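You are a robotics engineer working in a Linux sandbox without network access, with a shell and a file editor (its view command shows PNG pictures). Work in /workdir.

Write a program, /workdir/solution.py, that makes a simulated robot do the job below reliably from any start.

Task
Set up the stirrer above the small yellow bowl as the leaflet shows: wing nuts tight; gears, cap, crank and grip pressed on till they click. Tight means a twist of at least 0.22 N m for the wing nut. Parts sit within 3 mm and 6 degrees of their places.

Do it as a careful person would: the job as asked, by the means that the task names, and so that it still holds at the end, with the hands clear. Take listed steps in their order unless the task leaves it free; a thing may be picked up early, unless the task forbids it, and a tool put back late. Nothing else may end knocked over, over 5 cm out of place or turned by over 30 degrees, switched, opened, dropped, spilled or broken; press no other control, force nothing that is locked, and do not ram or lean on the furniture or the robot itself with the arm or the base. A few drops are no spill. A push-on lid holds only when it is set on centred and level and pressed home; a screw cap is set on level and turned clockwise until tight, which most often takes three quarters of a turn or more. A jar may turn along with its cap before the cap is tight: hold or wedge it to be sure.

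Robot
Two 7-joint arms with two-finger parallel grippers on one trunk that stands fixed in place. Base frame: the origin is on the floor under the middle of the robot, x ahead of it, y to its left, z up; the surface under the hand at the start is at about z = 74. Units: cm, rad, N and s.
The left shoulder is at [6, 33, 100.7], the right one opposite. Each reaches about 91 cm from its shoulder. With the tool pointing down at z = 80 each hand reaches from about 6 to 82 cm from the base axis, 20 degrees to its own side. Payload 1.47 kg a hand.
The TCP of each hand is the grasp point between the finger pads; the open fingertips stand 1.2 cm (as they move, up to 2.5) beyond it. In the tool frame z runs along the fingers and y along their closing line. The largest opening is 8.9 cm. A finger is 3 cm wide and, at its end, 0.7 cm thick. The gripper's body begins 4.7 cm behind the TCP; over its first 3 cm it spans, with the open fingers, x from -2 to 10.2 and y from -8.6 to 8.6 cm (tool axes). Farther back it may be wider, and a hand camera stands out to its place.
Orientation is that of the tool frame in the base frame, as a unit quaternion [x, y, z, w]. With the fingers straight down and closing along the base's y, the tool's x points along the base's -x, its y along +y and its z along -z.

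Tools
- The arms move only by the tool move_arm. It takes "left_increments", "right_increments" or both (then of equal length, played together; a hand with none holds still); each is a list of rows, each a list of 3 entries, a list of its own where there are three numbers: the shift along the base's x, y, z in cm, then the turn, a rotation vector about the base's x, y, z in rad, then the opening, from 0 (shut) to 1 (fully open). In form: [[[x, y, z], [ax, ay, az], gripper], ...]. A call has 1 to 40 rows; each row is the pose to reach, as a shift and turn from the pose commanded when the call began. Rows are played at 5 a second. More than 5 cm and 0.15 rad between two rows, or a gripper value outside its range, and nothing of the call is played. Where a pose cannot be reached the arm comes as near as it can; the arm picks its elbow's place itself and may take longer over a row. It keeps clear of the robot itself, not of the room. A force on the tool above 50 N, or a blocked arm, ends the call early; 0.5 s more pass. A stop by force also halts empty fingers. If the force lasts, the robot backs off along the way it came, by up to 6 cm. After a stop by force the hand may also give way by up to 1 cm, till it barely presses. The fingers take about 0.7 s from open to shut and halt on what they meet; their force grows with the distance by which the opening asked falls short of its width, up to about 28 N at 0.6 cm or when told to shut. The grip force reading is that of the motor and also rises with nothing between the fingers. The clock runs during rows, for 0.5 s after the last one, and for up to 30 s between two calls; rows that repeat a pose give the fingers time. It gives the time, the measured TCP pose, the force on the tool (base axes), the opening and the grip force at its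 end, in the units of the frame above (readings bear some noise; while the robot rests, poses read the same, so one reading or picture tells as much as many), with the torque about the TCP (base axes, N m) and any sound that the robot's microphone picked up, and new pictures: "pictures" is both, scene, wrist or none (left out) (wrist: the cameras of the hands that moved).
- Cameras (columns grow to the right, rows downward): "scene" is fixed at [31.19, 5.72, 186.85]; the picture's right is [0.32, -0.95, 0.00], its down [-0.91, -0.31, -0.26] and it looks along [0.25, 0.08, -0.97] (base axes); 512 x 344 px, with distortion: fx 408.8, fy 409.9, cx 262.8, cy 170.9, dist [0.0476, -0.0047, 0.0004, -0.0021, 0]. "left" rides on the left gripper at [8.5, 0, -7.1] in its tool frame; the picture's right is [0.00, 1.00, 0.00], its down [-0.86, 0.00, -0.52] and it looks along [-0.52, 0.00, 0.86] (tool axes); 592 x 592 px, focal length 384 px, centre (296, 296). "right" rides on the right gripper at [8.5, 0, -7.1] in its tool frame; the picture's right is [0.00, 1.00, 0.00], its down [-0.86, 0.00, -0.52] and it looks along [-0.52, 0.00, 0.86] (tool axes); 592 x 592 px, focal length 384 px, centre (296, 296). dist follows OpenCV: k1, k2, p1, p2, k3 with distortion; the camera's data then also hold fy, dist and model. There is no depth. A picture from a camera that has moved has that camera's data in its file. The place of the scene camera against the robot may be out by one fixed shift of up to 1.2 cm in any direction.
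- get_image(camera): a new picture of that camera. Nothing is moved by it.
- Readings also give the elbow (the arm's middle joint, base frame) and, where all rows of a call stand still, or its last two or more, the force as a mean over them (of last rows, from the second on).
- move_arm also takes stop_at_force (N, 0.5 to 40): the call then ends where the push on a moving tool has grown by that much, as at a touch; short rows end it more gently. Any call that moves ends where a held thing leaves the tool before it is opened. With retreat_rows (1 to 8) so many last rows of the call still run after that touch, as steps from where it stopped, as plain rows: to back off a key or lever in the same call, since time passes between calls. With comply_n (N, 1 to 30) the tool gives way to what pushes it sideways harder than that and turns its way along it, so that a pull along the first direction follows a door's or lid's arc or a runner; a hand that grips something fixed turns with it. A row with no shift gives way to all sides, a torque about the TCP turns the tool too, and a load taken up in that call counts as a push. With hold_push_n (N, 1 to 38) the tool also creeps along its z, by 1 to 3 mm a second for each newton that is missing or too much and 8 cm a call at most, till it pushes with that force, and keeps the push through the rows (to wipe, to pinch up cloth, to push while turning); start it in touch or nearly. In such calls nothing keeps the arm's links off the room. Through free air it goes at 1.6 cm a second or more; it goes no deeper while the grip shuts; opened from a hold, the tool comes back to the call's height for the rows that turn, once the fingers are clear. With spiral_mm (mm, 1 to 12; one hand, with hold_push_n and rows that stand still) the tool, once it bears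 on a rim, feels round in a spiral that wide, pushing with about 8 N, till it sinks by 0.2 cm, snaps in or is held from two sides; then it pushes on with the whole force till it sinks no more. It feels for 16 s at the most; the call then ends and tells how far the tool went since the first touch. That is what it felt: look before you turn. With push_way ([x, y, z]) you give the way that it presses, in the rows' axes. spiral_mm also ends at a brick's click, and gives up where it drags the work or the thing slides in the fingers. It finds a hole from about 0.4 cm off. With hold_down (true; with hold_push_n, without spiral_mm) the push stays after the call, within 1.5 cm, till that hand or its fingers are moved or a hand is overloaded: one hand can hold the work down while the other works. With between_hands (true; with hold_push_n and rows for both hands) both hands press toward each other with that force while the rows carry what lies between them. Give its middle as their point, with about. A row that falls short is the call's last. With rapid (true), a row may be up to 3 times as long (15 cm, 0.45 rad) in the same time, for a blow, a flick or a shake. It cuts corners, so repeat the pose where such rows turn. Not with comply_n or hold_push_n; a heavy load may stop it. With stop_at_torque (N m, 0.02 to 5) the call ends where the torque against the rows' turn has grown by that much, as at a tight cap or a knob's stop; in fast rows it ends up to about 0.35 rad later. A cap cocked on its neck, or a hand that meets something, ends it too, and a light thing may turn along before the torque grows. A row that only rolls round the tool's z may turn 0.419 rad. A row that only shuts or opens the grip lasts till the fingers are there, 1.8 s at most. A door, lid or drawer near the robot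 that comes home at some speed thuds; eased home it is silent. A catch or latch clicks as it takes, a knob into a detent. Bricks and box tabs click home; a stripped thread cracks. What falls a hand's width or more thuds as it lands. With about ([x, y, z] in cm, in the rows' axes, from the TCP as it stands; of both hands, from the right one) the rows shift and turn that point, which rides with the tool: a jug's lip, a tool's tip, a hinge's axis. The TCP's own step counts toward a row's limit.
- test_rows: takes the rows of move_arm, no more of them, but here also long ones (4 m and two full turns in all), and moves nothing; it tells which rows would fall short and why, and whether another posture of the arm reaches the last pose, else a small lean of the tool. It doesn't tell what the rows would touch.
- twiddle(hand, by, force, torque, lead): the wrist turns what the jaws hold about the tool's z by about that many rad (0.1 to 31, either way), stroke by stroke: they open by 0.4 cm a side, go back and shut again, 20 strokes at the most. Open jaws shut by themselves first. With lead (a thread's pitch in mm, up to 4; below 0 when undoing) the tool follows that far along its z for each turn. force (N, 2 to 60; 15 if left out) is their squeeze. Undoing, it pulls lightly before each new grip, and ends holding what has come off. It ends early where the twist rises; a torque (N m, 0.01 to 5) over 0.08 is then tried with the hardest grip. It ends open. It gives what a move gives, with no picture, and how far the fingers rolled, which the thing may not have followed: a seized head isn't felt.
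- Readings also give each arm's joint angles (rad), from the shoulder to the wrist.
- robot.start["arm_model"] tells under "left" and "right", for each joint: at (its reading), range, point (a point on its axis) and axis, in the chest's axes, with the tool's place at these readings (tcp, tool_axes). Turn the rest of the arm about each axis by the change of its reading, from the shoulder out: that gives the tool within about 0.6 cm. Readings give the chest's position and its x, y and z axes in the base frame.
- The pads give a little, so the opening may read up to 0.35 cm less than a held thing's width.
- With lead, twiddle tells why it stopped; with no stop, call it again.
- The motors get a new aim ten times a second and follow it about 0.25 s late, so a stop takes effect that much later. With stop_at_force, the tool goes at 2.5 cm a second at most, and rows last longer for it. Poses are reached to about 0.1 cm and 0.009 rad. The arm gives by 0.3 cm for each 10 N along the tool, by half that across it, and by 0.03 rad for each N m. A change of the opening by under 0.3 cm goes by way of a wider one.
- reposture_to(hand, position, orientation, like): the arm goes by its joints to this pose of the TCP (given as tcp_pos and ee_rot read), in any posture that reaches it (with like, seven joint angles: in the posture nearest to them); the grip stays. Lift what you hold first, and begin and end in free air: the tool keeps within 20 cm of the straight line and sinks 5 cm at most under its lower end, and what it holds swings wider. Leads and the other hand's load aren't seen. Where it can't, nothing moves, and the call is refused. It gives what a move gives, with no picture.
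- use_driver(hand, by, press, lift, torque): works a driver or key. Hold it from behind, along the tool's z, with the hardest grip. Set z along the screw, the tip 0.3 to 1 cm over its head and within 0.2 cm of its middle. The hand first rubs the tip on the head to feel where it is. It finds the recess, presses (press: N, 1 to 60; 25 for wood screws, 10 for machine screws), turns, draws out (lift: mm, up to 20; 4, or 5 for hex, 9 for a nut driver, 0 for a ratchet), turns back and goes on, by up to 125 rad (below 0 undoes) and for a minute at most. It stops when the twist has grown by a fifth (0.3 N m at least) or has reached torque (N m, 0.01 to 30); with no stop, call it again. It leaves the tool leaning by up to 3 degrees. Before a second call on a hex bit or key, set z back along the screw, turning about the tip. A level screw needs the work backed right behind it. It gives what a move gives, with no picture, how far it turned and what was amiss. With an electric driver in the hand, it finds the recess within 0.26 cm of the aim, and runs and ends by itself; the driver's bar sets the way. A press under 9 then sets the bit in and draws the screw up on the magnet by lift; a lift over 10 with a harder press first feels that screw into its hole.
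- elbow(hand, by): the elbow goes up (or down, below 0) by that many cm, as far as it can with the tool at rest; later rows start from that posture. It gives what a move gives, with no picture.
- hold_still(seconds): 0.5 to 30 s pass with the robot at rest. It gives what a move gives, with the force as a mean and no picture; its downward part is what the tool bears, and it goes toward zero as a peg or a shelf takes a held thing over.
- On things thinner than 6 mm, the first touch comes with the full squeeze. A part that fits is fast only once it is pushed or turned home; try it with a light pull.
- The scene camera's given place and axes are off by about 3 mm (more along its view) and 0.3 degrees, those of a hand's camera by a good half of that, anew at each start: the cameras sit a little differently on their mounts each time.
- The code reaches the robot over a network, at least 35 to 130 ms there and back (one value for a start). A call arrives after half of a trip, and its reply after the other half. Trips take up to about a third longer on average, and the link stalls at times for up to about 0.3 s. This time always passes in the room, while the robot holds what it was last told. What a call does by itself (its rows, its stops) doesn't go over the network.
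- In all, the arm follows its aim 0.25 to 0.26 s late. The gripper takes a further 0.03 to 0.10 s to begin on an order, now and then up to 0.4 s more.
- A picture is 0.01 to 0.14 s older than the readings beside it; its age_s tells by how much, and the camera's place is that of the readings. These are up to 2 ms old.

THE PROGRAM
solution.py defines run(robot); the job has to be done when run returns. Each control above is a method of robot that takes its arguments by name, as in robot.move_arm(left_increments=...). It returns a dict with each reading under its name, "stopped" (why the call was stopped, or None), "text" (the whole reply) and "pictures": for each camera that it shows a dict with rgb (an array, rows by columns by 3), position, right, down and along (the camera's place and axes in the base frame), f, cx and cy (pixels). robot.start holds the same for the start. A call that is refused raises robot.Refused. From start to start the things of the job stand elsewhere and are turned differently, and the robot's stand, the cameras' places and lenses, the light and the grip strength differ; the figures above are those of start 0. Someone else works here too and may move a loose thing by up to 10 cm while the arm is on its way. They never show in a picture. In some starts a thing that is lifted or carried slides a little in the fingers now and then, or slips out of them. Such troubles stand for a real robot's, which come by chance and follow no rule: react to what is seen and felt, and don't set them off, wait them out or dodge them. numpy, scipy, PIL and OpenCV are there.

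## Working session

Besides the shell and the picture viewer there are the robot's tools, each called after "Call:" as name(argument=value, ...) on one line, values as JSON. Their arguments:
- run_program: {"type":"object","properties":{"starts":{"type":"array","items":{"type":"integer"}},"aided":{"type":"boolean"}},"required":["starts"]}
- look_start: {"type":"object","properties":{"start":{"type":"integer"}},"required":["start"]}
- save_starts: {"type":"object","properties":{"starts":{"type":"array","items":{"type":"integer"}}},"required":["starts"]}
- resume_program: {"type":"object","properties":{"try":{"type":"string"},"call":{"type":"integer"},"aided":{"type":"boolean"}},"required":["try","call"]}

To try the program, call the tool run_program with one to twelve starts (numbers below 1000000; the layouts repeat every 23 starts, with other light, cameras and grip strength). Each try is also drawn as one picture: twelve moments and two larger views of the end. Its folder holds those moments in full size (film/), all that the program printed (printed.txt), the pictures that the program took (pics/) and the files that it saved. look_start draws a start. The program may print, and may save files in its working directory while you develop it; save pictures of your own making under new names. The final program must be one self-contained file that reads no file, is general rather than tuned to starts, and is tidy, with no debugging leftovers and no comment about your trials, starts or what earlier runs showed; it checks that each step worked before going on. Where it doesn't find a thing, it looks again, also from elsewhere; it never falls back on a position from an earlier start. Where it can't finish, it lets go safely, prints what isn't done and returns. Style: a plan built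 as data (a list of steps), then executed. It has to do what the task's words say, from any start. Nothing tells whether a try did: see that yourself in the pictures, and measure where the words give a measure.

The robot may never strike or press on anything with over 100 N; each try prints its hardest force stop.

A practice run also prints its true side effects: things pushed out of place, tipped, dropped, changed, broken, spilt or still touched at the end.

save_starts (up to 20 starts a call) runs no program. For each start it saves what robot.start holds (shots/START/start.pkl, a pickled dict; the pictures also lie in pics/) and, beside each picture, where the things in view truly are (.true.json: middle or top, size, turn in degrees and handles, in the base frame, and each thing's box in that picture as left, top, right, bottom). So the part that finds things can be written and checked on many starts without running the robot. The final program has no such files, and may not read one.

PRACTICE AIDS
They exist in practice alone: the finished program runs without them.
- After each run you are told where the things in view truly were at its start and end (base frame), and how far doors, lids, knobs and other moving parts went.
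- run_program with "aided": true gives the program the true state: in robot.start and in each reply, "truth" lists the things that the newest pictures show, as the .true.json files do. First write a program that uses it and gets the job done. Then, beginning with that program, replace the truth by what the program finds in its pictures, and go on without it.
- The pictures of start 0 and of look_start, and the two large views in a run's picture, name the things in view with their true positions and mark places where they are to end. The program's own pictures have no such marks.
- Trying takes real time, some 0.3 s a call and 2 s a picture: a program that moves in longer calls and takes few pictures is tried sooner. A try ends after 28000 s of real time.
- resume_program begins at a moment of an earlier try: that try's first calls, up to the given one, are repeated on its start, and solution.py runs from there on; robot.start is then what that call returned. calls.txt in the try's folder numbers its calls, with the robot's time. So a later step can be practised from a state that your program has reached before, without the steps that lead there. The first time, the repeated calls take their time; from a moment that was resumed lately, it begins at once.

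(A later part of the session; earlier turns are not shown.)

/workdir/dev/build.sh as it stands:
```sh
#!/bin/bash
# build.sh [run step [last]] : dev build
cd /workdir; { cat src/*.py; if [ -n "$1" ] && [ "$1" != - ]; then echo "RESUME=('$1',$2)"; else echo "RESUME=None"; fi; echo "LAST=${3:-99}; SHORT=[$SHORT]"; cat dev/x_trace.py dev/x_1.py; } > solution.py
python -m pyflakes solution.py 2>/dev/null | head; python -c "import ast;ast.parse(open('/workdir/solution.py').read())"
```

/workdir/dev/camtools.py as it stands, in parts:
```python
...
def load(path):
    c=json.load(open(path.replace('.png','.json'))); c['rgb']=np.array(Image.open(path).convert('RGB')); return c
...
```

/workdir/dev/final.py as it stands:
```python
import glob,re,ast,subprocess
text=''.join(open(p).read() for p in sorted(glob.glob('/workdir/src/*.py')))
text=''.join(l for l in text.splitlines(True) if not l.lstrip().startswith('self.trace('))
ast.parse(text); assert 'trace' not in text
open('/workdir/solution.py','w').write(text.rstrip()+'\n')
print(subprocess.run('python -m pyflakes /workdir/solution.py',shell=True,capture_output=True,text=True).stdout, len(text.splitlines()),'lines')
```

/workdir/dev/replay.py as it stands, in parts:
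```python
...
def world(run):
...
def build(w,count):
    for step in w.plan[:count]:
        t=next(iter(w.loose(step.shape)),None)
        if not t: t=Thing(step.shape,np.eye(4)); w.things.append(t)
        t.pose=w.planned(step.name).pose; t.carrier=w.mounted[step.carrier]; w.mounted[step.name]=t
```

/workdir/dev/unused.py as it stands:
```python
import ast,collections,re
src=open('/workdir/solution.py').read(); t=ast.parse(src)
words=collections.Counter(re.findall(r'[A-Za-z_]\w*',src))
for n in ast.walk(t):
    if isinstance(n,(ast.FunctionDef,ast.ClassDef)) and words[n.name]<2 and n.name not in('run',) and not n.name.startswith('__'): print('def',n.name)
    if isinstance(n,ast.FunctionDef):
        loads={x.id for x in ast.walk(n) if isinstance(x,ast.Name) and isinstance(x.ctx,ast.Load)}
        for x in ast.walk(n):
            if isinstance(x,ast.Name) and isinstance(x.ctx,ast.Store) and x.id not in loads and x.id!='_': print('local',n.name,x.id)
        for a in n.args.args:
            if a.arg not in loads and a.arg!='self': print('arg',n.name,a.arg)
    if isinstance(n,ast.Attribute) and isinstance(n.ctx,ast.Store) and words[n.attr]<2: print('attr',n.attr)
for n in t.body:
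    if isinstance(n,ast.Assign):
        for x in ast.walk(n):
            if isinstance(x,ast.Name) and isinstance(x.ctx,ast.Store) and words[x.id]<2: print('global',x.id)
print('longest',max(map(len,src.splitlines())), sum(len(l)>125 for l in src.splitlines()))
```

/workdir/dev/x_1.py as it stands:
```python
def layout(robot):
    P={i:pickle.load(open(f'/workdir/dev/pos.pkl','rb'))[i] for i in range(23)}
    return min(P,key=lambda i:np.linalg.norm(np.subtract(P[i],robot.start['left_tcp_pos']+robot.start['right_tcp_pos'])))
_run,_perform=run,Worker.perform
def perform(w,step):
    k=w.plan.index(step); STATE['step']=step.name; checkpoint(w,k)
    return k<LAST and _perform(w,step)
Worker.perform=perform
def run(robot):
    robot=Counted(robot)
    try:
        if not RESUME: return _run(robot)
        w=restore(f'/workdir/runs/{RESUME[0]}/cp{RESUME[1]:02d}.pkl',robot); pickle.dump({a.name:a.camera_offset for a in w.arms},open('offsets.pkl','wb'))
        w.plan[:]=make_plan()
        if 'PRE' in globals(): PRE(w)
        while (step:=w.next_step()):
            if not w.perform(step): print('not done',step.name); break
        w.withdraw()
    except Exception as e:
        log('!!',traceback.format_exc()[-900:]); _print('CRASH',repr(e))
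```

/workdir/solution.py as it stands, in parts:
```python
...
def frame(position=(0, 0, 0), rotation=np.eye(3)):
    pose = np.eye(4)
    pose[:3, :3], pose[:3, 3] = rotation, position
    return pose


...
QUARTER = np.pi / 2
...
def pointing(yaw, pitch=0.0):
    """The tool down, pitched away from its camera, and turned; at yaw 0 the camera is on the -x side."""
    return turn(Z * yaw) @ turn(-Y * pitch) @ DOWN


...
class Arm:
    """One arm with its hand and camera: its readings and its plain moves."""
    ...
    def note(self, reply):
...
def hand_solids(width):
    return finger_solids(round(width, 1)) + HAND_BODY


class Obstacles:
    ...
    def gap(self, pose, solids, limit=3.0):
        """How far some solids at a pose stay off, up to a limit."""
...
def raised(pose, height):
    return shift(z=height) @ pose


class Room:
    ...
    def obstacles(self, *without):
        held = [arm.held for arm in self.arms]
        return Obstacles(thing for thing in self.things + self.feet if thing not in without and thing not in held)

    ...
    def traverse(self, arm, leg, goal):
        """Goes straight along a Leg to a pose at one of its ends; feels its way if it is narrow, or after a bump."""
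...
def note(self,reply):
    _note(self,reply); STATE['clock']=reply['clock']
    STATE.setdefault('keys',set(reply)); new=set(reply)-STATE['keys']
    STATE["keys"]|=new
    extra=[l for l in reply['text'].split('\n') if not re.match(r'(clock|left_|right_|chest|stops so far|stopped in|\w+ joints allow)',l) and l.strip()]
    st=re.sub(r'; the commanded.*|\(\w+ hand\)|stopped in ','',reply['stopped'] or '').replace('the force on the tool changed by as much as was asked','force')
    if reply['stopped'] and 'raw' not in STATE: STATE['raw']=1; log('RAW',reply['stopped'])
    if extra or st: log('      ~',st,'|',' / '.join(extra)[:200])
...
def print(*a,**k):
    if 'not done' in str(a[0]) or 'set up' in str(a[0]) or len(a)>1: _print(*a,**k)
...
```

Call:
resume_program(try="040_start414", call=56, aided=true)

```text
start 414: the program ran to its end; ended at 129 s after 0 calls; force stops 0; side effects: none; picture: runs/042_start414/film.png
truly, at the start (base frame, cm): stirrer base middle [66.4, 17.7, 81.7], turned -88.0 degrees; small folding bowl middle [53.0, 51.7, 78.1], turned 80.0 degrees; stirrer bridge middle [52.3, 15.0, 74.6], turned 94.0 degrees; red beater middle [74.4, 59.7, 75.7], turned -103.0 degrees; long pillar middle [59.3, -10.5, 78.1], turned -44.0 degrees; rim clamp middle [44.9, -22.7, 74.5], turned -117.0 degrees; short spacer middle [50.5, -18.4, 75.1], turned 61.0 degrees; white beater middle [82.8, 48.3, 75.7], turned 130.0 degrees; long pillar middle [78.4, -7.3, 78.1], turned -162.0 degrees; rim clamp middle [73.0, -34.3, 74.5], turned 87.0 degrees; short spacer middle [51.4, -13.6, 75.1], turned 2.0 degrees; wing nut middle [61.7, -25.8, 75.1], turned 17.0 degrees; wing nut middle [68.1, -12.7, 75.1], turned 38.0 degrees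; beater gear middle [44.0, -12.7, 75.0], turned -99.0 degrees; beater gear middle [48.1, -36.1, 75.0], turned -137.0 degrees; spindle cap middle [63.2, -4.5, 74.7], turned 31.0 degrees
truly, at the end (base frame, cm): stirrer base middle [66.4, 17.7, 81.7], turned -88.0 degrees; small folding bowl middle [53.0, 51.7, 78.1], turned 80.0 degrees; stirrer bridge middle [50.1, 5.9, 74.6], turned 90.0 degrees; red beater middle [74.4, 59.7, 75.7], turned -103.0 degrees; long pillar middle [59.3, -10.5, 78.1], turned -44.0 degrees; rim clamp middle [44.9, -22.7, 74.5], turned -117.0 degrees; short spacer middle [50.5, -18.4, 75.1], turned 61.0 degrees; white beater middle [85.9, 50.3, 75.7], turned 130.0 degrees; long pillar middle [78.4, -7.3, 78.1], turned -162.0 degrees; rim clamp middle [73.0, -34.3, 74.5], turned 87.0 degrees; short spacer middle [51.4, -13.6, 75.1], turned 2.0 degrees; wing nut middle [61.7, -25.8, 75.1], turned 17.0 degrees; wing nut middle [68.1, -12.7, 75.1], turned 38.0 degrees; beater gear middle [44.0, -12.7, 75.0], turned -99.0 degrees; beater gear middle [48.1, -36.1, 75.0], turned -137.0 degrees; spindle cap middle [63.2, -4.5, 74.7], turned 31.0 degrees
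CRASH KeyError('right')
```

```bash
cd /workdir; cat > dev/x_fresh.py <<'EOF'
_init=Arm.__init__
def init(self,robot,name):
    import types
    _init(self,types.SimpleNamespace(start=pickle.load(open(f'/workdir/shots/{FRESH}/start.pkl','rb'))),name)
    self.robot=robot; self.note(robot.start); self.opening=self.width
Arm.__init__=init
EOF
bash dev/build.sh - 0 0; { echo "FRESH=414"; cat dev/x_fresh.py; } >> solution.py
```

```text
(no output)
```

Call:
resume_program(try="040_start414", call=56, aided=true)

```text
start 414: the program ran to its end; ended at 239 s after 46 calls; force stops 0; side effects: none; picture: runs/043_start414/film.png
truly, at the start (base frame, cm): stirrer base middle [66.4, 17.7, 81.7], turned -88.0 degrees; small folding bowl middle [53.0, 51.7, 78.1], turned 80.0 degrees; stirrer bridge middle [52.3, 15.0, 74.6], turned 94.0 degrees; red beater middle [74.4, 59.7, 75.7], turned -103.0 degrees; long pillar middle [59.3, -10.5, 78.1], turned -44.0 degrees; rim clamp middle [44.9, -22.7, 74.5], turned -117.0 degrees; short spacer middle [50.5, -18.4, 75.1], turned 61.0 degrees; white beater middle [82.8, 48.3, 75.7], turned 130.0 degrees; long pillar middle [78.4, -7.3, 78.1], turned -162.0 degrees; rim clamp middle [73.0, -34.3, 74.5], turned 87.0 degrees; short spacer middle [51.4, -13.6, 75.1], turned 2.0 degrees; wing nut middle [61.7, -25.8, 75.1], turned 17.0 degrees; wing nut middle [68.1, -12.7, 75.1], turned 38.0 degrees; beater gear middle [44.0, -12.7, 75.0], turned -99.0 degrees; beater gear middle [48.1, -36.1, 75.0], turned -137.0 degrees; spindle cap middle [63.2, -4.5, 74.7], turned 31.0 degrees
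truly, at the end (base frame, cm): stirrer base middle [66.4, 17.7, 81.7], turned -88.0 degrees; small folding bowl middle [53.0, 51.7, 78.1], turned 80.0 degrees; stirrer bridge middle [50.1, 5.9, 74.6], turned 90.0 degrees; red beater middle [74.4, 59.7, 75.7], turned -103.0 degrees; long pillar middle [59.3, -10.5, 78.1], turned -44.0 degrees; rim clamp middle [44.9, -22.7, 74.5], turned -117.0 degrees; short spacer middle [50.5, -18.4, 75.1], turned 61.0 degrees; white beater middle [52.5, 32.4, 75.7], turned 142.0 degrees; long pillar middle [78.4, -7.3, 78.1], turned -162.0 degrees; rim clamp middle [73.0, -34.3, 74.5], turned 87.0 degrees; short spacer middle [51.4, -13.6, 75.1], turned 2.0 degrees; wing nut middle [61.7, -25.8, 75.1], turned 17.0 degrees; wing nut middle [68.1, -12.7, 75.1], turned 38.0 degrees; beater gear middle [44.0, -12.7, 75.0], turned -99.0 degrees; beater gear middle [48.1, -36.1, 75.0], turned -137.0 degrees; spindle cap middle [63.2, -4.5, 74.7], turned 31.0 degrees
not done: bowl, left pillar, right pillar, left rim clamp, right rim clamp, left spacer, right spacer, bridge, left wing nut, right wing nut, white beater, red beater, left gear, right gear, cap, crank, grip
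```

```bash
cd /workdir; d=$(ls -d runs/04*_start414 | tail -1); grep -a -v "^ *[0-9]* *$" $d/log.txt | cut -c1-200 | tail -32
```

```text
  129       ~  | taken
  129       ~  | taken
  131       ~  | left hand out of reach, approached as far as the arm can: row 4 (row 4: the arm is stretched; short by 1.1 cm and 0.0 rad)
  137       T stirrer base [66.4, 17.7, 81.7] -88.0 0
  137       T small folding bowl [53.0, 51.7, 78.1] 80.0 0
  137       T stirrer bridge [50.1, 5.9, 74.6] 90.0 0
  137 base 0.68
  162 survey 21 ['[-0.01 0.21 0.19][0.0 -0.0 0.1]', '[-0.16 0.00 0.13][0.1 0.1 -0.1]']
  162    route white beater left direct=False hold 2 cost 1.52 steep 0.35 open 6.0 at [83.0 48.4 76.0]
  195 way 3.0 3.0 1.3
  204    hover white beater d[0.03 -0.07 -0.00][-0.0 0.0 -0.1] edge 0.69 col 0.94 #1
  215    closed white beater w 3.96 F[-0.2 0.1 -0.2] T[-0.01 -0.04 0.00] j7 0.52
  215    anchor white beater d[0.02 0.00 -0.01][-0.0 0.0 0.1] edge 0.61 col 0.49 #2
  216 way 0.8 3.0 3.0
  228       T white beater [52.5, 32.4, 80.2] 142.0 85
  228    held white beater d[0.02 0.00 -0.04][0.0 0.0 0.2] edge 0.58 col 0.57 #3
  231 RAW stopped in row 8 (left hand): the force on the tool changed by as much as was asked; the commanded pose now lies on the row's line, as far along as the tool got
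  231       ~ row 8 : force | 
  231    down white beater d[-0.05 -0.00 -0.02][0.1 -0.2 -0.0] w 3.96 F[0.8 0.0 0.4] T[0.03 -0.03 0.04] j7 1.64
  235 == cp00 call 45 bowl
```

```bash
cd /workdir; export OMP_NUM_THREADS=1 OPENBLAS_NUM_THREADS=1; cat > /tmp/d.py <<'EOF'
exec(open('/workdir/dev/replay.py').read())
w=world('040_start414'); arm=w.left; build(w,10)
for pose in frame((66,1,85))@pointing(0.3), frame((61,7,84))@pointing(QUARTER,0.6), frame((45,40,95))@pointing(0,0.4):
    arm.pose=pose; n=[0]
    def glide(goal,**k):
        n[0]+=1; arm.stopped='force' if n[0]==1 else None
        new=raised(arm.pose,1.6) if n[0]==1 else goal; print('  ',(new-arm.pose)[:3,3],k); arm.pose=new
    arm.glide=glide
    try: w.traverse(arm,types.SimpleNamespace(postures=[0,0],gap=0),raised(pose,10))
    except Trouble as e: print(e,[round(float(w.obstacles().gap(raised(p,h),hand_solids(arm.width))),1) for p in (pose,arm.pose) for h in (0,2,4)])
EOF
python /tmp/d.py; python dev/final.py; python dev/unused.py; diff dev/solution_040.py solution.py; cp solution.py dev/solution_044.py
```

```text
   [0.  0.  1.6] {'stop_at_force': 7}
   [ 0.  0. -1.] {'pace': 0.5}
   [-2.914 -0.781  0.   ] {'pace': 0.5, 'stop_at_force': 5}
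the left arm was stopped: force [-0.7, -0.5, -0.2, 0.9, 1.0, 1.0]
   [0.  0.  1.6] {'stop_at_force': 7}
   [ 0.  0. -1.] {'pace': 0.5}
   [-3.017  0.     0.   ] {'pace': 0.5, 'stop_at_force': 5}
the left arm was stopped: force [-1.2, -1.0, -0.6, -1.0, 0.0, 0.5]
   [0.  0.  1.6] {'stop_at_force': 7}
   [ 0.  0. -1.] {'pace': 0.5}
   [-1.168  0.     2.763] {'pace': 0.5, 'stop_at_force': 5}
the left arm was stopped: force [3.0, 3.0, 3.0, 3.0, 3.0, 3.0]
 2462 lines
local edge_guesses row
local edge_guesses row
longest 125 0
635a636,641
> def glitter(thing, view):
>     """How much the wires and the spindle of a beater glitter."""
>     line = np.outer(np.r_[-10.5:-2:0.4, 2:4.5:0.4], Z)
>     return view.sample(view.glitter, view.project(apply(thing.pose, line))[None]).mean()
> 
> 
637,642c643,644
<     """A coarse match: the colour, and for a beater the glitter of its wires."""
<     merit = colour_match(thing, view)
<     if thing.shape.colour and thing.shape.wires:
<         line = np.outer(np.r_[-10.5:-2:0.4, 2:4.5:0.4], Z)
<         merit *= 0.5 + 0.6 * view.sample(view.glitter, view.project(apply(thing.pose, line))[None]).mean()
<     return merit
---
>     """A coarse match: the colour, and for a beater its glitter."""
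>     return colour_match(thing, view) * (0.5 + 0.6 * glitter(thing, view) if thing.shape in (WHITE, RED) else 1)
847a850,858
> def is_glare(thing, views, others):
>     """Whether a weak find of the white beater is only the white of the base or of the leaflet."""
>     if thing.shape is not WHITE or thing.merit > SURE:
>         return False
>     at_leaflet = any(solid.distance(apply(inverse(other.pose), thing.heart)) < 2
>                      for other in others if other.shape is LEAFLET for solid in other.shape.solids + other.shape.wires)
>     return at_leaflet or all(glitter(thing, view) < 0.37 for view in showing(thing, views, others))
> 
> 
870c881
<     candidates = [thing for thing in candidates if among(spots, thing.heart, 0.8)]
---
>     candidates = [thing for thing in candidates if among(spots, thing.heart, 0.8) and not is_glare(thing, views, others)]
891a903
> REACH = 92
1059a1072,1075
>     def stretch(self, point):
>         """How far a point is from the shoulder."""
>         return np.linalg.norm(point - self.chain.points[0])
> 
1209,1210c1225
<     @staticmethod
<     def traverse(arm, leg, goal):
---
>     def traverse(self, arm, leg, goal):
1212a1228
>             start = arm.pose
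1214c1230,1246
<             arm.check_way()
---
>             try:
>                 arm.check_way()
>             except Trouble:
>                 if not arm.held:
>                     self.back_off(arm, start)
>                 raise
> 
>     def back_off(self, arm, start):
>         """Frees the empty hand after a bump: a little back toward its start, and then to where it has most room."""
>         step, obstacles = difference(start, arm.pose), self.obstacles()
>         arm.glide(moved(arm.pose, step / max(np.linalg.norm(step[:3]), 1)), pace=0.5)
> 
>         def room(way):
>             return sum(obstacles.gap(frame(length * way + height * Z) @ arm.pose, hand_solids(arm.width))
>                        for length, height in ((1, 0), (2, 0), (3, 0), (3, 2), (3, 4)))
> 
>         arm.glide(frame(3 * max(-arm.pose[:3, 2], *circle(1, 0), key=room)) @ arm.pose, pace=0.5, stop_at_force=5)
1243,1245d1274
<     def nearest_arm(self, point):
<         return min(self.arms, key=lambda arm: np.linalg.norm(arm.chain.points[0] - point))
< 
1315,1317c1344,1348
<         """Pictures of a spot from two sides."""
<         for arm in self.active, self.nearest_arm(spot):
<             first = np.linalg.norm(arm.chain.points[0] - spot) < 80 and self.look(arm, spot, 32, floor=TABLE + 20)
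---
>         """Pictures of a spot from two sides; they are aimed short of a spot that is far off."""
>         nearest = min(self.arms, key=lambda arm: arm.stretch(spot))
>         spot = spot + 1.1 * max(nearest.stretch(spot) - 79, 0) * unit((nearest.chain.points[0] - spot) * (1, 1, 0))
>         for arm in self.active, nearest:
>             first = arm.stretch(spot) < 80 and self.look(arm, spot, 32, floor=TABLE + 20)
1360a1392,1401
> @dataclass
> class Style:
>     """How the fingers sit on a hold."""
> 
>     tilt: float             # their angle to its line
>     short: float = 0.0      # how far they stay short of their full depth
>     beyond: float = 0.0     # how far the pads reach beyond its low end
>     roll: float = 0.0       # a small turn round a round thing
> 
> 
1362,1364c1403,1407
< STYLES = [(tilt, 0.0) for tilt in TILTS]        # the tilts of the fingers, each with how far they stay back
< ODD_STYLES = ([(tilt, 0.0) for tilt in np.arange(-2.7, 2.71, 0.06)],
<               *([(tilt, back) for tilt in TILTS] for back in (0.4, 0.8, 1.2)))
---
> STYLES = [Style(tilt) for tilt in TILTS]
> ODD_STYLES = ([Style(tilt) for tilt in np.arange(-2.7, 2.71, 0.06)],
>               *([Style(tilt, short) for tilt in TILTS] for short in (0.4, 0.8, 1.2)))
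> BEATER_STYLES = [[Style(tilt, 0, beyond, roll) for tilt in np.arange(0.7, 2.45, 0.03) for roll in (0, 0.09, -0.09)]
>                  for beyond in (1.2, 2.0, 0.0)]
1434,1435c1477,1478
<     options = [(spin, poses) for spin, poses in options if np.linalg.norm(poses[0][:3, 3] - arm.chain.points[0]) < 92
<                and apply(poses[0], body)[:, 2].min() > TABLE]
---
>     options = [(spin, poses) for spin, poses in options
>                if arm.stretch(poses[0][:3, 3]) < REACH and apply(poses[0], body)[:, 2].min() > TABLE]
1493,1495c1536,1539
< def pick_at(arm, thing, hold, tilt, short, around):
<     """The best Pick by one arm at one hold and tilt, with the fingers so far short of their full depth; or None."""
<     pose, moves, options = levelled(thing), spins(thing.shape.period), []
---
> def pick_at(arm, thing, hold, style, around):
>     """The best Pick by one arm at one hold in one style, or None."""
>     pose, moves, options = levelled(thing), [turn(Z * style.roll) @ spin for spin in spins(thing.shape.period)], []
>     grasp = shift(z=-style.beyond) @ grasp_on(hold, style.tilt) @ shift(z=-style.short)
1499c1543
<         tool = pose @ spin @ grasp_on(hold, tilt) @ shift(z=-short)
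---
>         tool = pose @ spin @ grasp
1514,1515c1558,1560
<     for (tilt, short), hold, arm in itertools.product(styles, thing.shape.holds, arms):
<         pick = abs(tilt) <= most_tilt and hold.cost < most_cost and pick_at(arm, thing, hold, tilt, short, around)
---
>     near = [arm for arm in arms if arm.stretch(thing.heart) < REACH + thing.shape.radius]
>     for style, hold, arm in itertools.product(styles, thing.shape.holds, near):
>         pick = abs(style.tilt) <= most_tilt and hold.cost < most_cost and pick_at(arm, thing, hold, style, around)
1759c1804
<         for styles in STYLES, *ODD_STYLES:
---
>         for styles in STYLES, *ODD_STYLES, *BEATER_STYLES * (shape in (WHITE, RED)):
```

Call:
run_program(starts=[426,427,428,429,430,431,432,433,434,435,436,437])

```text
start 426: the program ran to its end; ended at 1074 s after 590 calls; force stops 0; side effects: none; picture: runs/044_start426/film.png
truly, at the start (base frame, cm): stirrer base middle [55.0, 15.0, 81.7], turned -90.0 degrees; small folding bowl middle [41.6, 52.0, 78.1], turned -32.0 degrees; stirrer bridge middle [39.0, 15.0, 74.6], turned -90.0 degrees; red beater middle [48.7, 32.1, 76.3], turned 22.0 degrees; long pillar middle [77.0, -26.4, 78.1], turned -27.0 degrees; rim clamp middle [67.5, 21.4, 74.5], turned 43.0 degrees; short spacer middle [38.6, -3.0, 75.1], turned 108.0 degrees; white beater middle [72.4, 50.8, 75.7], turned -55.0 degrees; long pillar middle [47.7, -3.2, 78.1], turned 98.0 degrees; rim clamp middle [75.1, -18.8, 74.5], turned -100.0 degrees; short spacer middle [53.1, -20.4, 75.1], turned -82.0 degrees; wing nut middle [34.4, -36.4, 75.1], turned 13.0 degrees; wing nut middle [49.0, -9.5, 75.1], turned 152.0 degrees; beater gear middle [56.4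, -31.7, 75.0], turned 151.0 degrees; beater gear middle [41.7, -22.6, 75.0], turned -76.0 degrees; spindle cap middle [73.7, -11.4, 74.7], turned 5.0 degrees
truly, at the end (base frame, cm): stirrer base middle [55.0, 15.0, 81.7], turned -90.0 degrees; small folding bowl middle [55.0, 15.2, 79.5], turned -101.0 degrees; stirrer bridge middle [55.0, 15.0, 87.3], turned -90.0 degrees; red beater middle [55.0, 12.2, 84.9], turned -161.0 degrees; long pillar middle [55.1, 2.2, 79.5], turned 17.0 degrees; white beater middle [55.0, 17.8, 84.4], turned -120.0 degrees; long pillar middle [54.9, 27.7, 79.5], turned 56.0 degrees; wing nut middle [55.0, 2.2, 89.0], turned -7.0 degrees; wing nut middle [54.9, 27.8, 89.0], turned 143.0 degrees; beater gear middle [55.0, 12.2, 90.3], turned 80.0 degrees; beater gear middle [55.0, 17.8, 90.3], turned -41.0 degrees; spindle cap middle [55.0, 17.8, 92.1], turned 73.0 degrees; stirrer crank middle [55.0, 9.9, 93.5], turned -90.0 degrees; crank grip middle [55.0, 7.2, 95.7], turned -26.0 degrees
right rim clamp: the fingers missed the rim clamp
the stirrer is set up

start 427: the program ran to its end; ended at 1138 s after 629 calls; force stops 0; side effects: none; picture: runs/044_start427/film.png
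truly, at the start (base frame, cm): stirrer base middle [53.0, 30.4, 81.7], turned -93.0 degrees; small folding bowl middle [40.8, 62.3, 78.1], turned 72.0 degrees; stirrer bridge middle [36.7, 31.3, 74.6], turned -89.0 degrees; red beater middle [65.0, 49.9, 75.7], turned -21.0 degrees; long pillar middle [30.1, -6.2, 78.1], turned -176.0 degrees; rim clamp middle [44.4, -20.5, 74.5], turned 66.0 degrees; short spacer middle [64.8, -4.6, 75.1], turned 172.0 degrees; white beater middle [67.3, 36.8, 75.7], turned 139.0 degrees; long pillar middle [42.5, 0.4, 78.1], turned -140.0 degrees; rim clamp middle [46.7, -10.0, 74.5], turned 10.0 degrees; short spacer middle [33.6, -13.1, 75.1], turned -90.0 degrees; wing nut middle [38.9, -4.9, 75.1], turned -31.0 degrees; wing nut middle [71.0, -13.1, 75.1], turned -159.0 degrees; beater gear middle [50.4, 6.7, 75.0], turned -134.0 degrees; beater gear middle [54.6, -22.0, 75.0], turned -156.0 degrees; spindle cap middle [51.5, 12.8, 74.7], turned 166.0 degrees
truly, at the end (base frame, cm): stirrer base middle [52.9, 30.4, 81.7], turned -93.0 degrees; small folding bowl middle [52.9, 30.3, 79.5], turned -66.0 degrees; stirrer bridge middle [52.8, 30.3, 87.3], turned 87.0 degrees; red beater middle [52.6, 27.6, 84.9], turned -163.0 degrees; long pillar middle [52.3, 17.6, 79.5], turned 144.0 degrees; rim clamp middle [52.3, 18.8, 84.0], turned 88.0 degrees; white beater middle [53.0, 33.1, 84.4], turned -125.0 degrees; long pillar middle [53.6, 43.2, 79.5], turned -30.0 degrees; rim clamp middle [53.4, 41.9, 84.0], turned -93.0 degrees; wing nut middle [53.6, 43.2, 89.0], turned -19.0 degrees; wing nut middle [52.2, 17.6, 89.0], turned -162.0 degrees; beater gear middle [53.0, 33.1, 90.3], turned -70.0 degrees; beater gear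 middle [52.6, 27.6, 90.3], turned -104.0 degrees; spindle cap middle [53.0, 33.1, 92.1], turned -111.0 degrees; stirrer crank middle [52.5, 25.2, 93.5], turned -93.0 degrees; crank grip middle [52.4, 22.6, 95.7], turned -105.0 degrees
the stirrer is set up

start 428: the program ran to its end; ended at 1051 s after 573 calls; force stops 0; side effects: none; picture: runs/044_start428/film.png
truly, at the start (base frame, cm): stirrer base middle [50.0, 25.0, 81.7], turned -90.0 degrees; small folding bowl middle [43.0, 57.2, 78.1], turned 169.0 degrees; stirrer bridge middle [33.6, 26.5, 74.6], turned -91.0 degrees; red beater middle [65.7, 26.5, 75.7], turned -8.0 degrees; long pillar middle [62.1, 15.3, 78.1], turned 89.0 degrees; rim clamp middle [26.5, 19.1, 74.5], turned 83.0 degrees; short spacer middle [60.4, 21.0, 75.1], turned 174.0 degrees; white beater middle [66.1, 42.3, 75.7], turned -173.0 degrees; long pillar middle [39.5, 18.1, 78.1], turned -12.0 degrees; rim clamp middle [37.2, 6.0, 74.5], turned 165.0 degrees; short spacer middle [32.9, -18.4, 75.1], turned -134.0 degrees; wing nut middle [45.2, 3.0, 75.1], turned 80.0 degrees; wing nut middle [69.1, -6.9, 75.1], turned -158.0 degrees; beater gear middle [69.2, 4.4, 75.0], turned 161.0 degrees; beater gear middle [53.6, -23.7, 75.0], turned -66.0 degrees; spindle cap middle [44.1, -12.0, 74.7], turned 142.0 degrees
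truly, at the end (base frame, cm): stirrer base middle [50.0, 25.0, 81.7], turned -90.0 degrees; small folding bowl middle [49.9, 25.2, 79.5], turned 124.0 degrees; stirrer bridge middle [50.0, 25.0, 87.3], turned 90.0 degrees; red beater middle [50.0, 22.3, 84.9], turned -134.0 degrees; long pillar middle [49.8, 37.8, 79.5], turned 23.0 degrees; short spacer middle [49.9, 37.8, 85.6], turned 136.0 degrees; white beater middle [50.0, 27.9, 84.4], turned -162.0 degrees; rim clamp middle [49.8, 36.6, 84.0], turned -90.0 degrees; wing nut middle [49.9, 37.8, 89.0], turned 129.0 degrees; wing nut middle [50.0, 12.2, 89.0], turned -158.0 degrees; beater gear middle [50.0, 27.9, 90.3], turned -149.0 degrees; beater gear middle [50.0, 22.3, 90.3], turned -59.0 degrees; spindle cap middle [50.0, 27.9, 92.1], turned -128.0 degrees; stirrer crank middle [50.0, 19.9, 93.5], turned -90.0 degrees; crank grip middle [50.0, 17.3, 95.7], turned 5.0 degrees
the stirrer is set up

start 429: the program ran to its end; ended at 1170 s after 631 calls; force stops 0; side effects: none; picture: runs/044_start429/film.png
truly, at the start (base frame, cm): stirrer base middle [54.3, 18.9, 81.7], turned -90.0 degrees; small folding bowl middle [44.2, 59.1, 78.1], turned 159.0 degrees; stirrer bridge middle [38.6, 13.1, 74.6], turned -82.0 degrees; red beater middle [75.6, 42.5, 75.7], turned 100.0 degrees; long pillar middle [29.7, 2.6, 78.1], turned -93.0 degrees; rim clamp middle [78.7, -17.1, 74.5], turned 74.0 degrees; short spacer middle [70.7, 7.5, 75.1], turned -168.0 degrees; white beater middle [74.0, 31.5, 75.7], turned 144.0 degrees; long pillar middle [58.2, -7.2, 78.1], turned -109.0 degrees; rim clamp middle [36.9, -19.9, 74.5], turned 131.0 degrees; short spacer middle [38.4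, -13.8, 75.1], turned -58.0 degrees; wing nut middle [68.9, 1.0, 75.1], turned 14.0 degrees; wing nut middle [76.3, -9.6, 75.1], turned 150.0 degrees; beater gear middle [44.3, -31.1, 75.0], turned -121.0 degrees; beater gear middle [49.5, -2.1, 75.0], turned 157.0 degrees; spindle cap middle [45.5, -21.0, 74.7], turned 105.0 degrees
truly, at the end (base frame, cm): stirrer base middle [54.3, 18.9, 81.7], turned -90.0 degrees; small folding bowl middle [54.3, 18.9, 79.5], turned 114.0 degrees; stirrer bridge middle [54.3, 19.0, 87.3], turned 90.0 degrees; red beater middle [54.3, 16.2, 84.9], turned -91.0 degrees; white beater middle [54.3, 21.7, 84.4], turned -141.0 degrees; long pillar middle [54.2, 31.7, 79.5], turned -79.0 degrees; rim clamp middle [54.2, 30.5, 84.0], turned -90.0 degrees; short spacer middle [54.2, 31.7, 85.6], turned 1.0 degrees; wing nut middle [54.2, 31.7, 89.0], turned -38.0 degrees; wing nut middle [54.3, 6.1, 89.0], turned -26.0 degrees; beater gear middle [54.3, 16.2, 90.3], turned 78.0 degrees; beater gear middle [54.3, 21.7, 90.3], turned 140.0 degrees; spindle cap middle [54.3, 21.7, 92.1], turned -145.0 degrees; stirrer crank middle [54.3, 13.8, 93.5], turned -90.0 degrees; crank grip middle [54.3, 11.2, 95.7], turned 54.0 degrees
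cap: the cap does not go on
the stirrer is set up

start 430: the program ran to its end; ended at 1055 s after 537 calls; force stops 0; side effects: none; picture: runs/044_start430/film.png
truly, at the start (base frame, cm): stirrer base middle [51.6, 27.1, 81.7], turned 89.0 degrees; small folding bowl middle [47.6, 65.6, 78.1], turned -104.0 degrees; stirrer bridge middle [34.2, 26.7, 74.6], turned -91.0 degrees; red beater middle [70.7, 29.2, 75.7], turned 146.0 degrees; long pillar middle [47.4, -28.2, 78.1], turned -167.0 degrees; rim clamp middle [76.0, -6.0, 74.5], turned -9.0 degrees; short spacer middle [73.4, -14.6, 75.1], turned 46.0 degrees; white beater middle [71.9, 42.7, 75.7], turned 154.0 degrees; long pillar middle [68.9, 3.6, 78.1], turned -96.0 degrees; rim clamp middle [65.8, 15.0, 74.5], turned 11.0 degrees; short spacer middle [48.0, -5.3, 75.1], turned 150.0 degrees; wing nut middle [61.9, -24.1, 75.1], turned 136.0 degrees; wing nut middle [30.4, 1.2, 75.1], turned -93.0 degrees; beater gear middle [40.9, 1.1, 75.0], turned -40.0 degrees; beater gear middle [53.2, 3.5, 75.0], turned -124.0 degrees; spindle cap middle [69.5, -3.8, 74.7], turned -62.0 degrees
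truly, at the end (base frame, cm): stirrer base middle [51.6, 27.1, 81.7], turned 89.0 degrees; small folding bowl middle [51.5, 27.1, 79.5], turned 90.0 degrees; stirrer bridge middle [51.6, 27.1, 87.3], turned 89.0 degrees; long pillar middle [51.2, 14.3, 79.5], turned 117.0 degrees; long pillar middle [51.9, 39.9, 79.5], turned -112.0 degrees; wing nut middle [51.3, 14.3, 89.0], turned -162.0 degrees; wing nut middle [51.9, 39.9, 89.0], turned -22.0 degrees; beater gear middle [51.6, 24.3, 90.3], turned -12.0 degrees; beater gear middle [51.8, 29.9, 90.3], turned -132.0 degrees; spindle cap middle [51.8, 29.9, 92.1], turned -94.0 degrees; stirrer crank middle [51.5, 22.0, 93.5], turned -92.0 degrees; crank grip middle [51.5, 19.3, 95.7], turned -92.0 degrees
the stirrer is set up

start 431: the program ran to its end; ended at 1131 s after 607 calls; force stops 0; side effects: none; picture: runs/044_start431/film.png
truly, at the start (base frame, cm): stirrer base middle [54.7, 21.9, 81.7], turned 87.0 degrees; small folding bowl middle [45.8, 51.7, 78.1], turned -1.0 degrees; stirrer bridge middle [36.6, 23.5, 74.6], turned -92.0 degrees; red beater middle [69.5, 23.5, 75.8], turned -179.0 degrees; long pillar middle [70.1, 8.1, 78.1], turned 75.0 degrees; rim clamp middle [78.0, -11.0, 74.5], turned 138.0 degrees; short spacer middle [65.9, 13.1, 75.1], turned 169.0 degrees; white beater middle [63.9, 66.6, 75.6], turned 164.0 degrees; long pillar middle [71.5, -12.6, 75.0], turned -60.0 degrees; rim clamp middle [53.7, -22.7, 74.5], turned 88.0 degrees; short spacer middle [34.8, -24.7, 75.1], turned -144.0 degrees; wing nut middle [34.0, -12.6, 75.1], turned -18.0 degrees; wing nut middle [58.7, -31.6, 75.1], turned -23.0 degrees; beater gear middle [41.5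, -2.2, 75.0], turned -98.0 degrees; beater gear middle [43.9, -14.7, 75.0], turned -31.0 degrees; spindle cap middle [34.1, -3.9, 74.7], turned -178.0 degrees
truly, at the end (base frame, cm): stirrer base middle [54.6, 21.9, 81.7], turned 87.0 degrees; small folding bowl middle [54.5, 22.1, 79.5], turned -50.0 degrees; stirrer bridge middle [54.6, 22.0, 87.3], turned -92.0 degrees; red beater middle [54.5, 19.2, 84.9], turned -146.0 degrees; long pillar middle [55.2, 34.6, 79.5], turned 23.0 degrees; rim clamp middle [54.0, 10.4, 84.0], turned 87.0 degrees; short spacer middle [55.2, 34.7, 85.6], turned -160.0 degrees; white beater middle [54.8, 24.7, 84.4], turned -172.0 degrees; long pillar middle [54.1, 9.2, 79.5], turned -132.0 degrees; rim clamp middle [55.2, 33.4, 84.0], turned -91.0 degrees; wing nut middle [55.2, 34.7, 89.0], turned -34.0 degrees; wing nut middle [54.0, 9.1, 89.0], turned 21.0 degrees; beater gear middle [54.5, 19.2, 90.3], turned -95.0 degrees; beater gear middle [54.8, 24.7, 90.3], turned -51.0 degrees; spindle cap middle [54.8, 24.7, 92.1], turned -133.0 degrees; stirrer crank middle [54.4, 16.8, 93.5], turned -92.0 degrees
left wing nut: the fingers missed the wing nut
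the stirrer is set up

start 432: the program ran to its end; ended at 1041 s after 560 calls; force stops 0; side effects: none; picture: runs/044_start432/film.png
truly, at the start (base frame, cm): stirrer base middle [64.1, 23.6, 81.7], turned 90.0 degrees; small folding bowl middle [45.5, 56.4, 78.1], turned -113.0 degrees; stirrer bridge middle [42.2, 25.6, 74.6], turned -97.0 degrees; red beater middle [67.3, 65.6, 75.7], turned 114.0 degrees; long pillar middle [57.5, -7.6, 78.1], turned 139.0 degrees; rim clamp middle [51.6, -1.2, 74.5], turned -121.0 degrees; short spacer middle [42.1, -6.7, 75.1], turned -26.0 degrees; white beater middle [73.6, 45.8, 75.7], turned -2.0 degrees; long pillar middle [47.6, -14.9, 78.1], turned -96.0 degrees; rim clamp middle [41.7, 4.4, 74.5], turned 65.0 degrees; short spacer middle [50.3, 10.8, 75.1], turned 43.0 degrees; wing nut middle [74.1, -4.1, 75.1], turned 103.0 degrees; wing nut middle [56.9, -13.2, 75.1], turned -154.0 degrees; beater gear middle [44.2, -26.6, 75.0], turned -72.0 degrees; beater gear middle [57.1, -20.9, 75.0], turned 1.0 degrees; spindle cap middle [79.2, -14.9, 74.7], turned -146.0 degrees
truly, at the end (base frame, cm): stirrer base middle [64.0, 23.7, 81.7], turned 90.0 degrees; small folding bowl middle [64.0, 23.6, 79.5], turned -161.0 degrees; stirrer bridge middle [64.1, 23.6, 87.3], turned -90.0 degrees; red beater middle [64.0, 20.8, 84.9], turned 45.0 degrees; long pillar middle [64.0, 36.4, 79.5], turned 104.0 degrees; white beater middle [64.0, 26.4, 84.4], turned 80.0 degrees; long pillar middle [64.1, 10.8, 79.5], turned -117.0 degrees; wing nut middle [64.1, 10.9, 89.0], turned 135.0 degrees; wing nut middle [64.0, 36.5, 89.0], turned 162.0 degrees; beater gear middle [64.0, 20.8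, 90.3], turned -28.0 degrees; beater gear middle [64.0, 26.4, 90.3], turned 43.0 degrees; spindle cap middle [64.0, 26.4, 92.1], turned -156.0 degrees; stirrer crank middle [64.0, 18.4, 93.5], turned -90.0 degrees; crank grip middle [63.9, 15.8, 95.7], turned 142.0 degrees
grip: the fingers missed the grip
the stirrer is set up

start 433: the program ran to its end; ended at 984 s after 538 calls; force stops 0; side effects: none; picture: runs/044_start433/film.png
truly, at the start (base frame, cm): stirrer base middle [50.0, 20.0, 81.7], turned -90.0 degrees; small folding bowl middle [39.8, 52.6, 78.1], turned -172.0 degrees; stirrer bridge middle [31.9, 20.8, 74.6], turned -85.0 degrees; red beater middle [63.8, 56.5, 75.8], turned -21.0 degrees; long pillar middle [42.5, -1.7, 78.1], turned 108.0 degrees; rim clamp middle [62.5, 4.6, 74.5], turned 144.0 degrees; short spacer middle [37.8, -4.5, 75.1], turned 179.0 degrees; white beater middle [53.3, 66.5, 75.7], turned -175.0 degrees; long pillar middle [29.5, -19.6, 78.1], turned 146.0 degrees; rim clamp middle [34.0, -12.7, 74.5], turned 25.0 degrees; short spacer middle [57.5, -31.0, 75.1], turned -21.0 degrees; wing nut middle [50.3, -21.1, 75.1], turned -77.0 degrees; wing nut middle [44.4, -19.9, 75.1], turned 75.0 degrees; beater gear middle [28.8, 0.2, 75.0], turned -115.0 degrees; beater gear middle [43.8, -8.9, 75.0], turned 90.0 degrees; spindle cap middle [33.8, -6.7, 74.7], turned -176.0 degrees
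truly, at the end (base frame, cm): stirrer base middle [49.9, 20.0, 81.7], turned -90.0 degrees; small folding bowl middle [49.9, 20.0, 79.5], turned 84.0 degrees; stirrer bridge middle [49.9, 20.0, 87.3], turned 90.0 degrees; red beater middle [49.9, 17.2, 84.9], turned -82.0 degrees; long pillar middle [50.0, 32.8, 79.5], turned -129.0 degrees; rim clamp middle [50.0, 31.6, 84.0], turned -89.0 degrees; white beater middle [50.0, 22.9, 84.4], turned -124.0 degrees; long pillar middle [49.9, 7.1, 79.5], turned 88.0 degrees; rim clamp middle [49.9, 8.5, 84.0], turned 91.0 degrees; wing nut middle [49.9, 7.2, 89.0], turned -129.0 degrees; wing nut middle [49.9, 32.8, 89.0], turned 139.0 degrees; beater gear middle [49.9, 17.2, 90.3], turned -79.0 degrees; beater gear middle [50.0, 22.9, 90.3], turned 64.0 degrees; spindle cap middle [50.0, 22.9, 92.1], turned -159.0 degrees; stirrer crank middle [49.9, 14.9, 93.5], turned -90.0 degrees; crank grip middle [49.9, 12.2, 95.7], turned 111.0 degrees
crank: the white beater stood aslant
the stirrer is set up

start 434: the program ran to its end; ended at 1229 s after 669 calls; force stops 0; side effects: none; picture: runs/044_start434/film.png
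truly, at the start (base frame, cm): stirrer base middle [50.0, 30.0, 81.7], turned -90.0 degrees; small folding bowl middle [39.1, 63.6, 78.1], turned -51.0 degrees; stirrer bridge middle [33.6, 30.5, 74.6], turned -87.0 degrees; red beater middle [58.2, 73.7, 75.7], turned -96.0 degrees; long pillar middle [46.6, 4.2, 79.1], turned 49.0 degrees; rim clamp middle [45.6, 5.6, 74.5], turned -92.0 degrees; short spacer middle [26.8, 22.6, 75.1], turned -154.0 degrees; white beater middle [37.3, 41.3, 77.1], turned -84.0 degrees; long pillar middle [44.0, -1.9, 78.1], turned -153.0 degrees; rim clamp middle [61.4, 28.4, 74.5], turned -99.0 degrees; short spacer middle [64.6, 0.2, 75.1], turned 78.0 degrees; wing nut middle [30.9, -5.0, 75.1], turned -40.0 degrees; wing nut middle [33.0, -17.3, 75.1], turned 163.0 degrees; beater gear middle [36.6, 5.5, 75.0], turned -163.0 degrees; beater gear middle [52.1, -21.1, 75.0], turned -88.0 degrees; spindle cap middle [29.2, -12.1, 74.7], turned -136.0 degrees
truly, at the end (base frame, cm): stirrer base middle [49.8, 30.1, 81.7], turned -90.0 degrees; small folding bowl middle [49.9, 30.1, 79.5], turned -38.0 degrees; stirrer bridge middle [49.9, 30.0, 87.3], turned -90.0 degrees; red beater middle [49.8, 27.2, 84.9], turned -92.0 degrees; long pillar middle [49.8, 17.3, 79.5], turned 111.0 degrees; rim clamp middle [49.8, 41.6, 84.0], turned -90.0 degrees; white beater middle [49.9, 32.8, 84.4], turned 27.0 degrees; long pillar middle [49.9, 42.9, 79.5], turned -47.0 degrees; rim clamp middle [49.9, 18.6, 84.0], turned 89.0 degrees; wing nut middle [49.8, 42.9, 89.0], turned -27.0 degrees; wing nut middle [49.9, 17.3, 89.0], turned 138.0 degrees; beater gear middle [49.9, 32.8, 90.3], turned -99.0 degrees; beater gear middle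 [49.8, 27.2, 90.3], turned -116.0 degrees; spindle cap middle [49.9, 32.8, 92.1], turned -46.0 degrees; stirrer crank middle [49.9, 24.9, 93.5], turned -88.0 degrees; crank grip middle [50.0, 22.2, 95.7], turned 8.0 degrees
clearing: the bridge slipped out
white beater: the white beater slipped out
crank: the red beater stood aslant
the stirrer is set up

start 435: the program ran to its end; ended at 1250 s after 683 calls; force stops 0; side effects: none; picture: runs/044_start435/film.png
truly, at the start (base frame, cm): stirrer base middle [50.0, 20.0, 81.7], turned -90.0 degrees; small folding bowl middle [41.7, 50.9, 78.1], turned 81.0 degrees; stirrer bridge middle [34.0, 20.0, 74.6], turned -90.0 degrees; red beater middle [60.6, 57.8, 75.7], turned 14.0 degrees; long pillar middle [45.7, -20.7, 78.1], turned 166.0 degrees; rim clamp middle [44.9, -5.7, 74.5], turned -93.0 degrees; short spacer middle [72.5, -12.0, 75.1], turned 47.0 degrees; white beater middle [35.9, 34.3, 76.3], turned 120.0 degrees; long pillar middle [49.1, -13.2, 78.1], turned -64.0 degrees; rim clamp middle [30.9, -20.3, 74.5], turned -157.0 degrees; short spacer middle [62.2, 13.2, 75.1], turned 136.0 degrees; wing nut middle [27.7, -5.9, 75.1], turned -85.0 degrees; wing nut middle [65.5, -2.4, 75.1], turned 165.0 degrees; beater gear middle [34.9, -6.8, 75.0], turned 22.0 degrees; beater gear middle [46.2, -27.8, 75.0], turned 39.0 degrees; spindle cap middle [51.0, -7.7, 74.7], turned -94.0 degrees
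truly, at the end (base frame, cm): stirrer base middle [49.9, 20.1, 81.7], turned -90.0 degrees; small folding bowl middle [49.9, 20.0, 79.5], turned 35.0 degrees; stirrer bridge middle [49.9, 20.0, 87.3], turned -90.0 degrees; red beater middle [49.8, 17.2, 84.9], turned -118.0 degrees; long pillar middle [50.0, 7.2, 79.5], turned 109.0 degrees; rim clamp middle [49.9, 8.5, 84.0], turned 88.0 degrees; white beater middle [50.0, 22.9, 84.4], turned -163.0 degrees; long pillar middle [49.9, 32.9, 79.5], turned 53.0 degrees; rim clamp middle [49.9, 31.6, 84.0], turned -90.0 degrees; wing nut middle [49.9, 32.9, 89.0], turned -31.0 degrees; wing nut middle [49.9, 7.3, 89.0], turned 123.0 degrees; beater gear middle [50.0, 22.9, 90.3], turned 63.0 degrees; beater gear middle [49.8, 17.2, 90.3], turned -163.0 degrees; spindle cap middle [50.0, 22.9, 92.1], turned -79.0 degrees; stirrer crank middle [49.8, 14.9, 93.5], turned -90.0 degrees; crank grip middle [49.8, 12.2, 95.7], turned 137.0 degrees
clearing: the fingers missed the white beater
left rim clamp: the fingers missed the rim clamp
the stirrer is set up

start 436: the program ran to its end; ended at 1157 s after 601 calls; force stops 0; side effects: none; picture: runs/044_start436/film.png
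truly, at the start (base frame, cm): stirrer base middle [60.0, 10.0, 81.7], turned -90.0 degrees; small folding bowl middle [46.1, 45.2, 78.1], turned -57.0 degrees; stirrer bridge middle [46.1, 8.9, 74.6], turned -84.0 degrees; red beater middle [75.8, 31.6, 75.7], turned 6.0 degrees; long pillar middle [75.3, 10.9, 78.1], turned 134.0 degrees; rim clamp middle [54.8, -22.5, 74.5], turned -9.0 degrees; short spacer middle [54.9, -11.1, 75.1], turned 74.0 degrees; white beater middle [77.1, 41.9, 75.8], turned 23.0 degrees; long pillar middle [59.5, -13.2, 78.1], turned 34.0 degrees; rim clamp middle [60.8, -32.6, 74.5], turned 101.0 degrees; short spacer middle [39.0, -1.6, 75.1], turned 59.0 degrees; wing nut middle [73.9, -13.8, 75.1], turned 155.0 degrees; wing nut middle [49.4, -28.4, 75.1], turned -148.0 degrees; beater gear middle [45.7, -18.1, 75.0], turned -43.0 degrees; beater gear middle [40.5, -37.6, 75.0], turned 34.0 degrees; spindle cap middle [36.7, -10.5, 74.7], turned -37.0 degrees
truly, at the end (base frame, cm): stirrer base middle [60.0, 10.0, 81.7], turned -90.0 degrees; small folding bowl middle [59.9, 10.1, 79.5], turned -72.0 degrees; stirrer bridge middle [60.0, 10.0, 87.3], turned -90.0 degrees; red beater middle [60.0, 7.2, 84.9], turned -78.0 degrees; long pillar middle [60.0, -2.9, 79.5], turned 129.0 degrees; short spacer middle [59.9, -2.8, 85.6], turned 88.0 degrees; white beater middle [60.0, 12.8, 84.4], turned 98.0 degrees; rim clamp middle [59.9, -1.5, 84.0], turned 90.0 degrees; wing nut middle [60.0, 22.8, 89.0], turned -156.0 degrees; wing nut middle [60.0, -2.8, 89.0], turned 171.0 degrees; beater gear middle [60.0, 12.8, 90.3], turned -51.0 degrees; beater gear middle [60.0, 7.2, 90.3], turned -51.0 degrees; spindle cap middle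 [60.0, 12.8, 92.1], turned 1.0 degrees; stirrer crank middle [59.9, 4.9, 93.5], turned -91.0 degrees; crank grip middle [59.8, 2.2, 95.7], turned 162.0 degrees
the stirrer is set up

start 437: the program ran to its end; ended at 1439 s after 780 calls; force stops 0; side effects: none; picture: runs/044_start437/film.png
truly, at the start (base frame, cm): stirrer base middle [66.4, 17.7, 81.7], turned -88.0 degrees; small folding bowl middle [53.0, 51.7, 78.1], turned 80.0 degrees; stirrer bridge middle [52.3, 15.0, 74.6], turned 94.0 degrees; red beater middle [74.4, 59.7, 75.7], turned -103.0 degrees; long pillar middle [59.3, -10.5, 78.1], turned -44.0 degrees; rim clamp middle [44.9, -22.7, 74.5], turned -117.0 degrees; short spacer middle [50.5, -18.4, 75.1], turned 61.0 degrees; white beater middle [82.8, 48.3, 75.7], turned 130.0 degrees; long pillar middle [78.4, -7.3, 78.1], turned -162.0 degrees; rim clamp middle [73.0, -34.3, 74.5], turned 87.0 degrees; short spacer middle [51.4, -13.6, 75.1], turned 2.0 degrees; wing nut middle [61.7, -25.8, 75.1], turned 17.0 degrees; wing nut middle [68.1, -12.7, 75.1], turned 38.0 degrees; beater gear middle [44.0, -12.7, 75.0], turned -99.0 degrees; beater gear middle [48.1, -36.1, 75.0], turned -137.0 degrees; spindle cap middle [63.2, -4.5, 74.7], turned 31.0 degrees
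truly, at the end (base frame, cm): stirrer base middle [66.4, 17.7, 81.7], turned -87.0 degrees; small folding bowl middle [66.4, 17.7, 79.5], turned 22.0 degrees; stirrer bridge middle [66.5, 17.6, 87.3], turned 93.0 degrees; red beater middle [66.6, 14.8, 84.9], turned -147.0 degrees; long pillar middle [65.9, 30.5, 79.5], turned -95.0 degrees; white beater middle [66.3, 20.3, 84.4], turned -142.0 degrees; long pillar middle [67.0, 4.8, 79.5], turned -121.0 degrees; wing nut middle [65.8, 30.4, 89.0], turned -4.0 degrees; wing nut middle [67.0, 4.9, 89.0], turned -35.0 degrees; beater gear middle [66.3, 20.3, 90.3], turned -112.0 degrees; beater gear middle [66.6, 14.8, 90.3], turned 158.0 degrees; spindle cap middle [66.3, 20.3, 92.1], turned 56.0 degrees; stirrer crank middle [66.7, 12.4, 93.5], turned -87.0 degrees; crank grip middle [66.9, 9.8, 95.7], turned -138.0 degrees
left gear: the fingers missed the gear
crank: the crank slipped out
crank: the crank slipped out
crank: the place is out of reach
crank: the place is out of reach
crank: the crank slipped out
grip: the grip slipped out
the stirrer is set up
```

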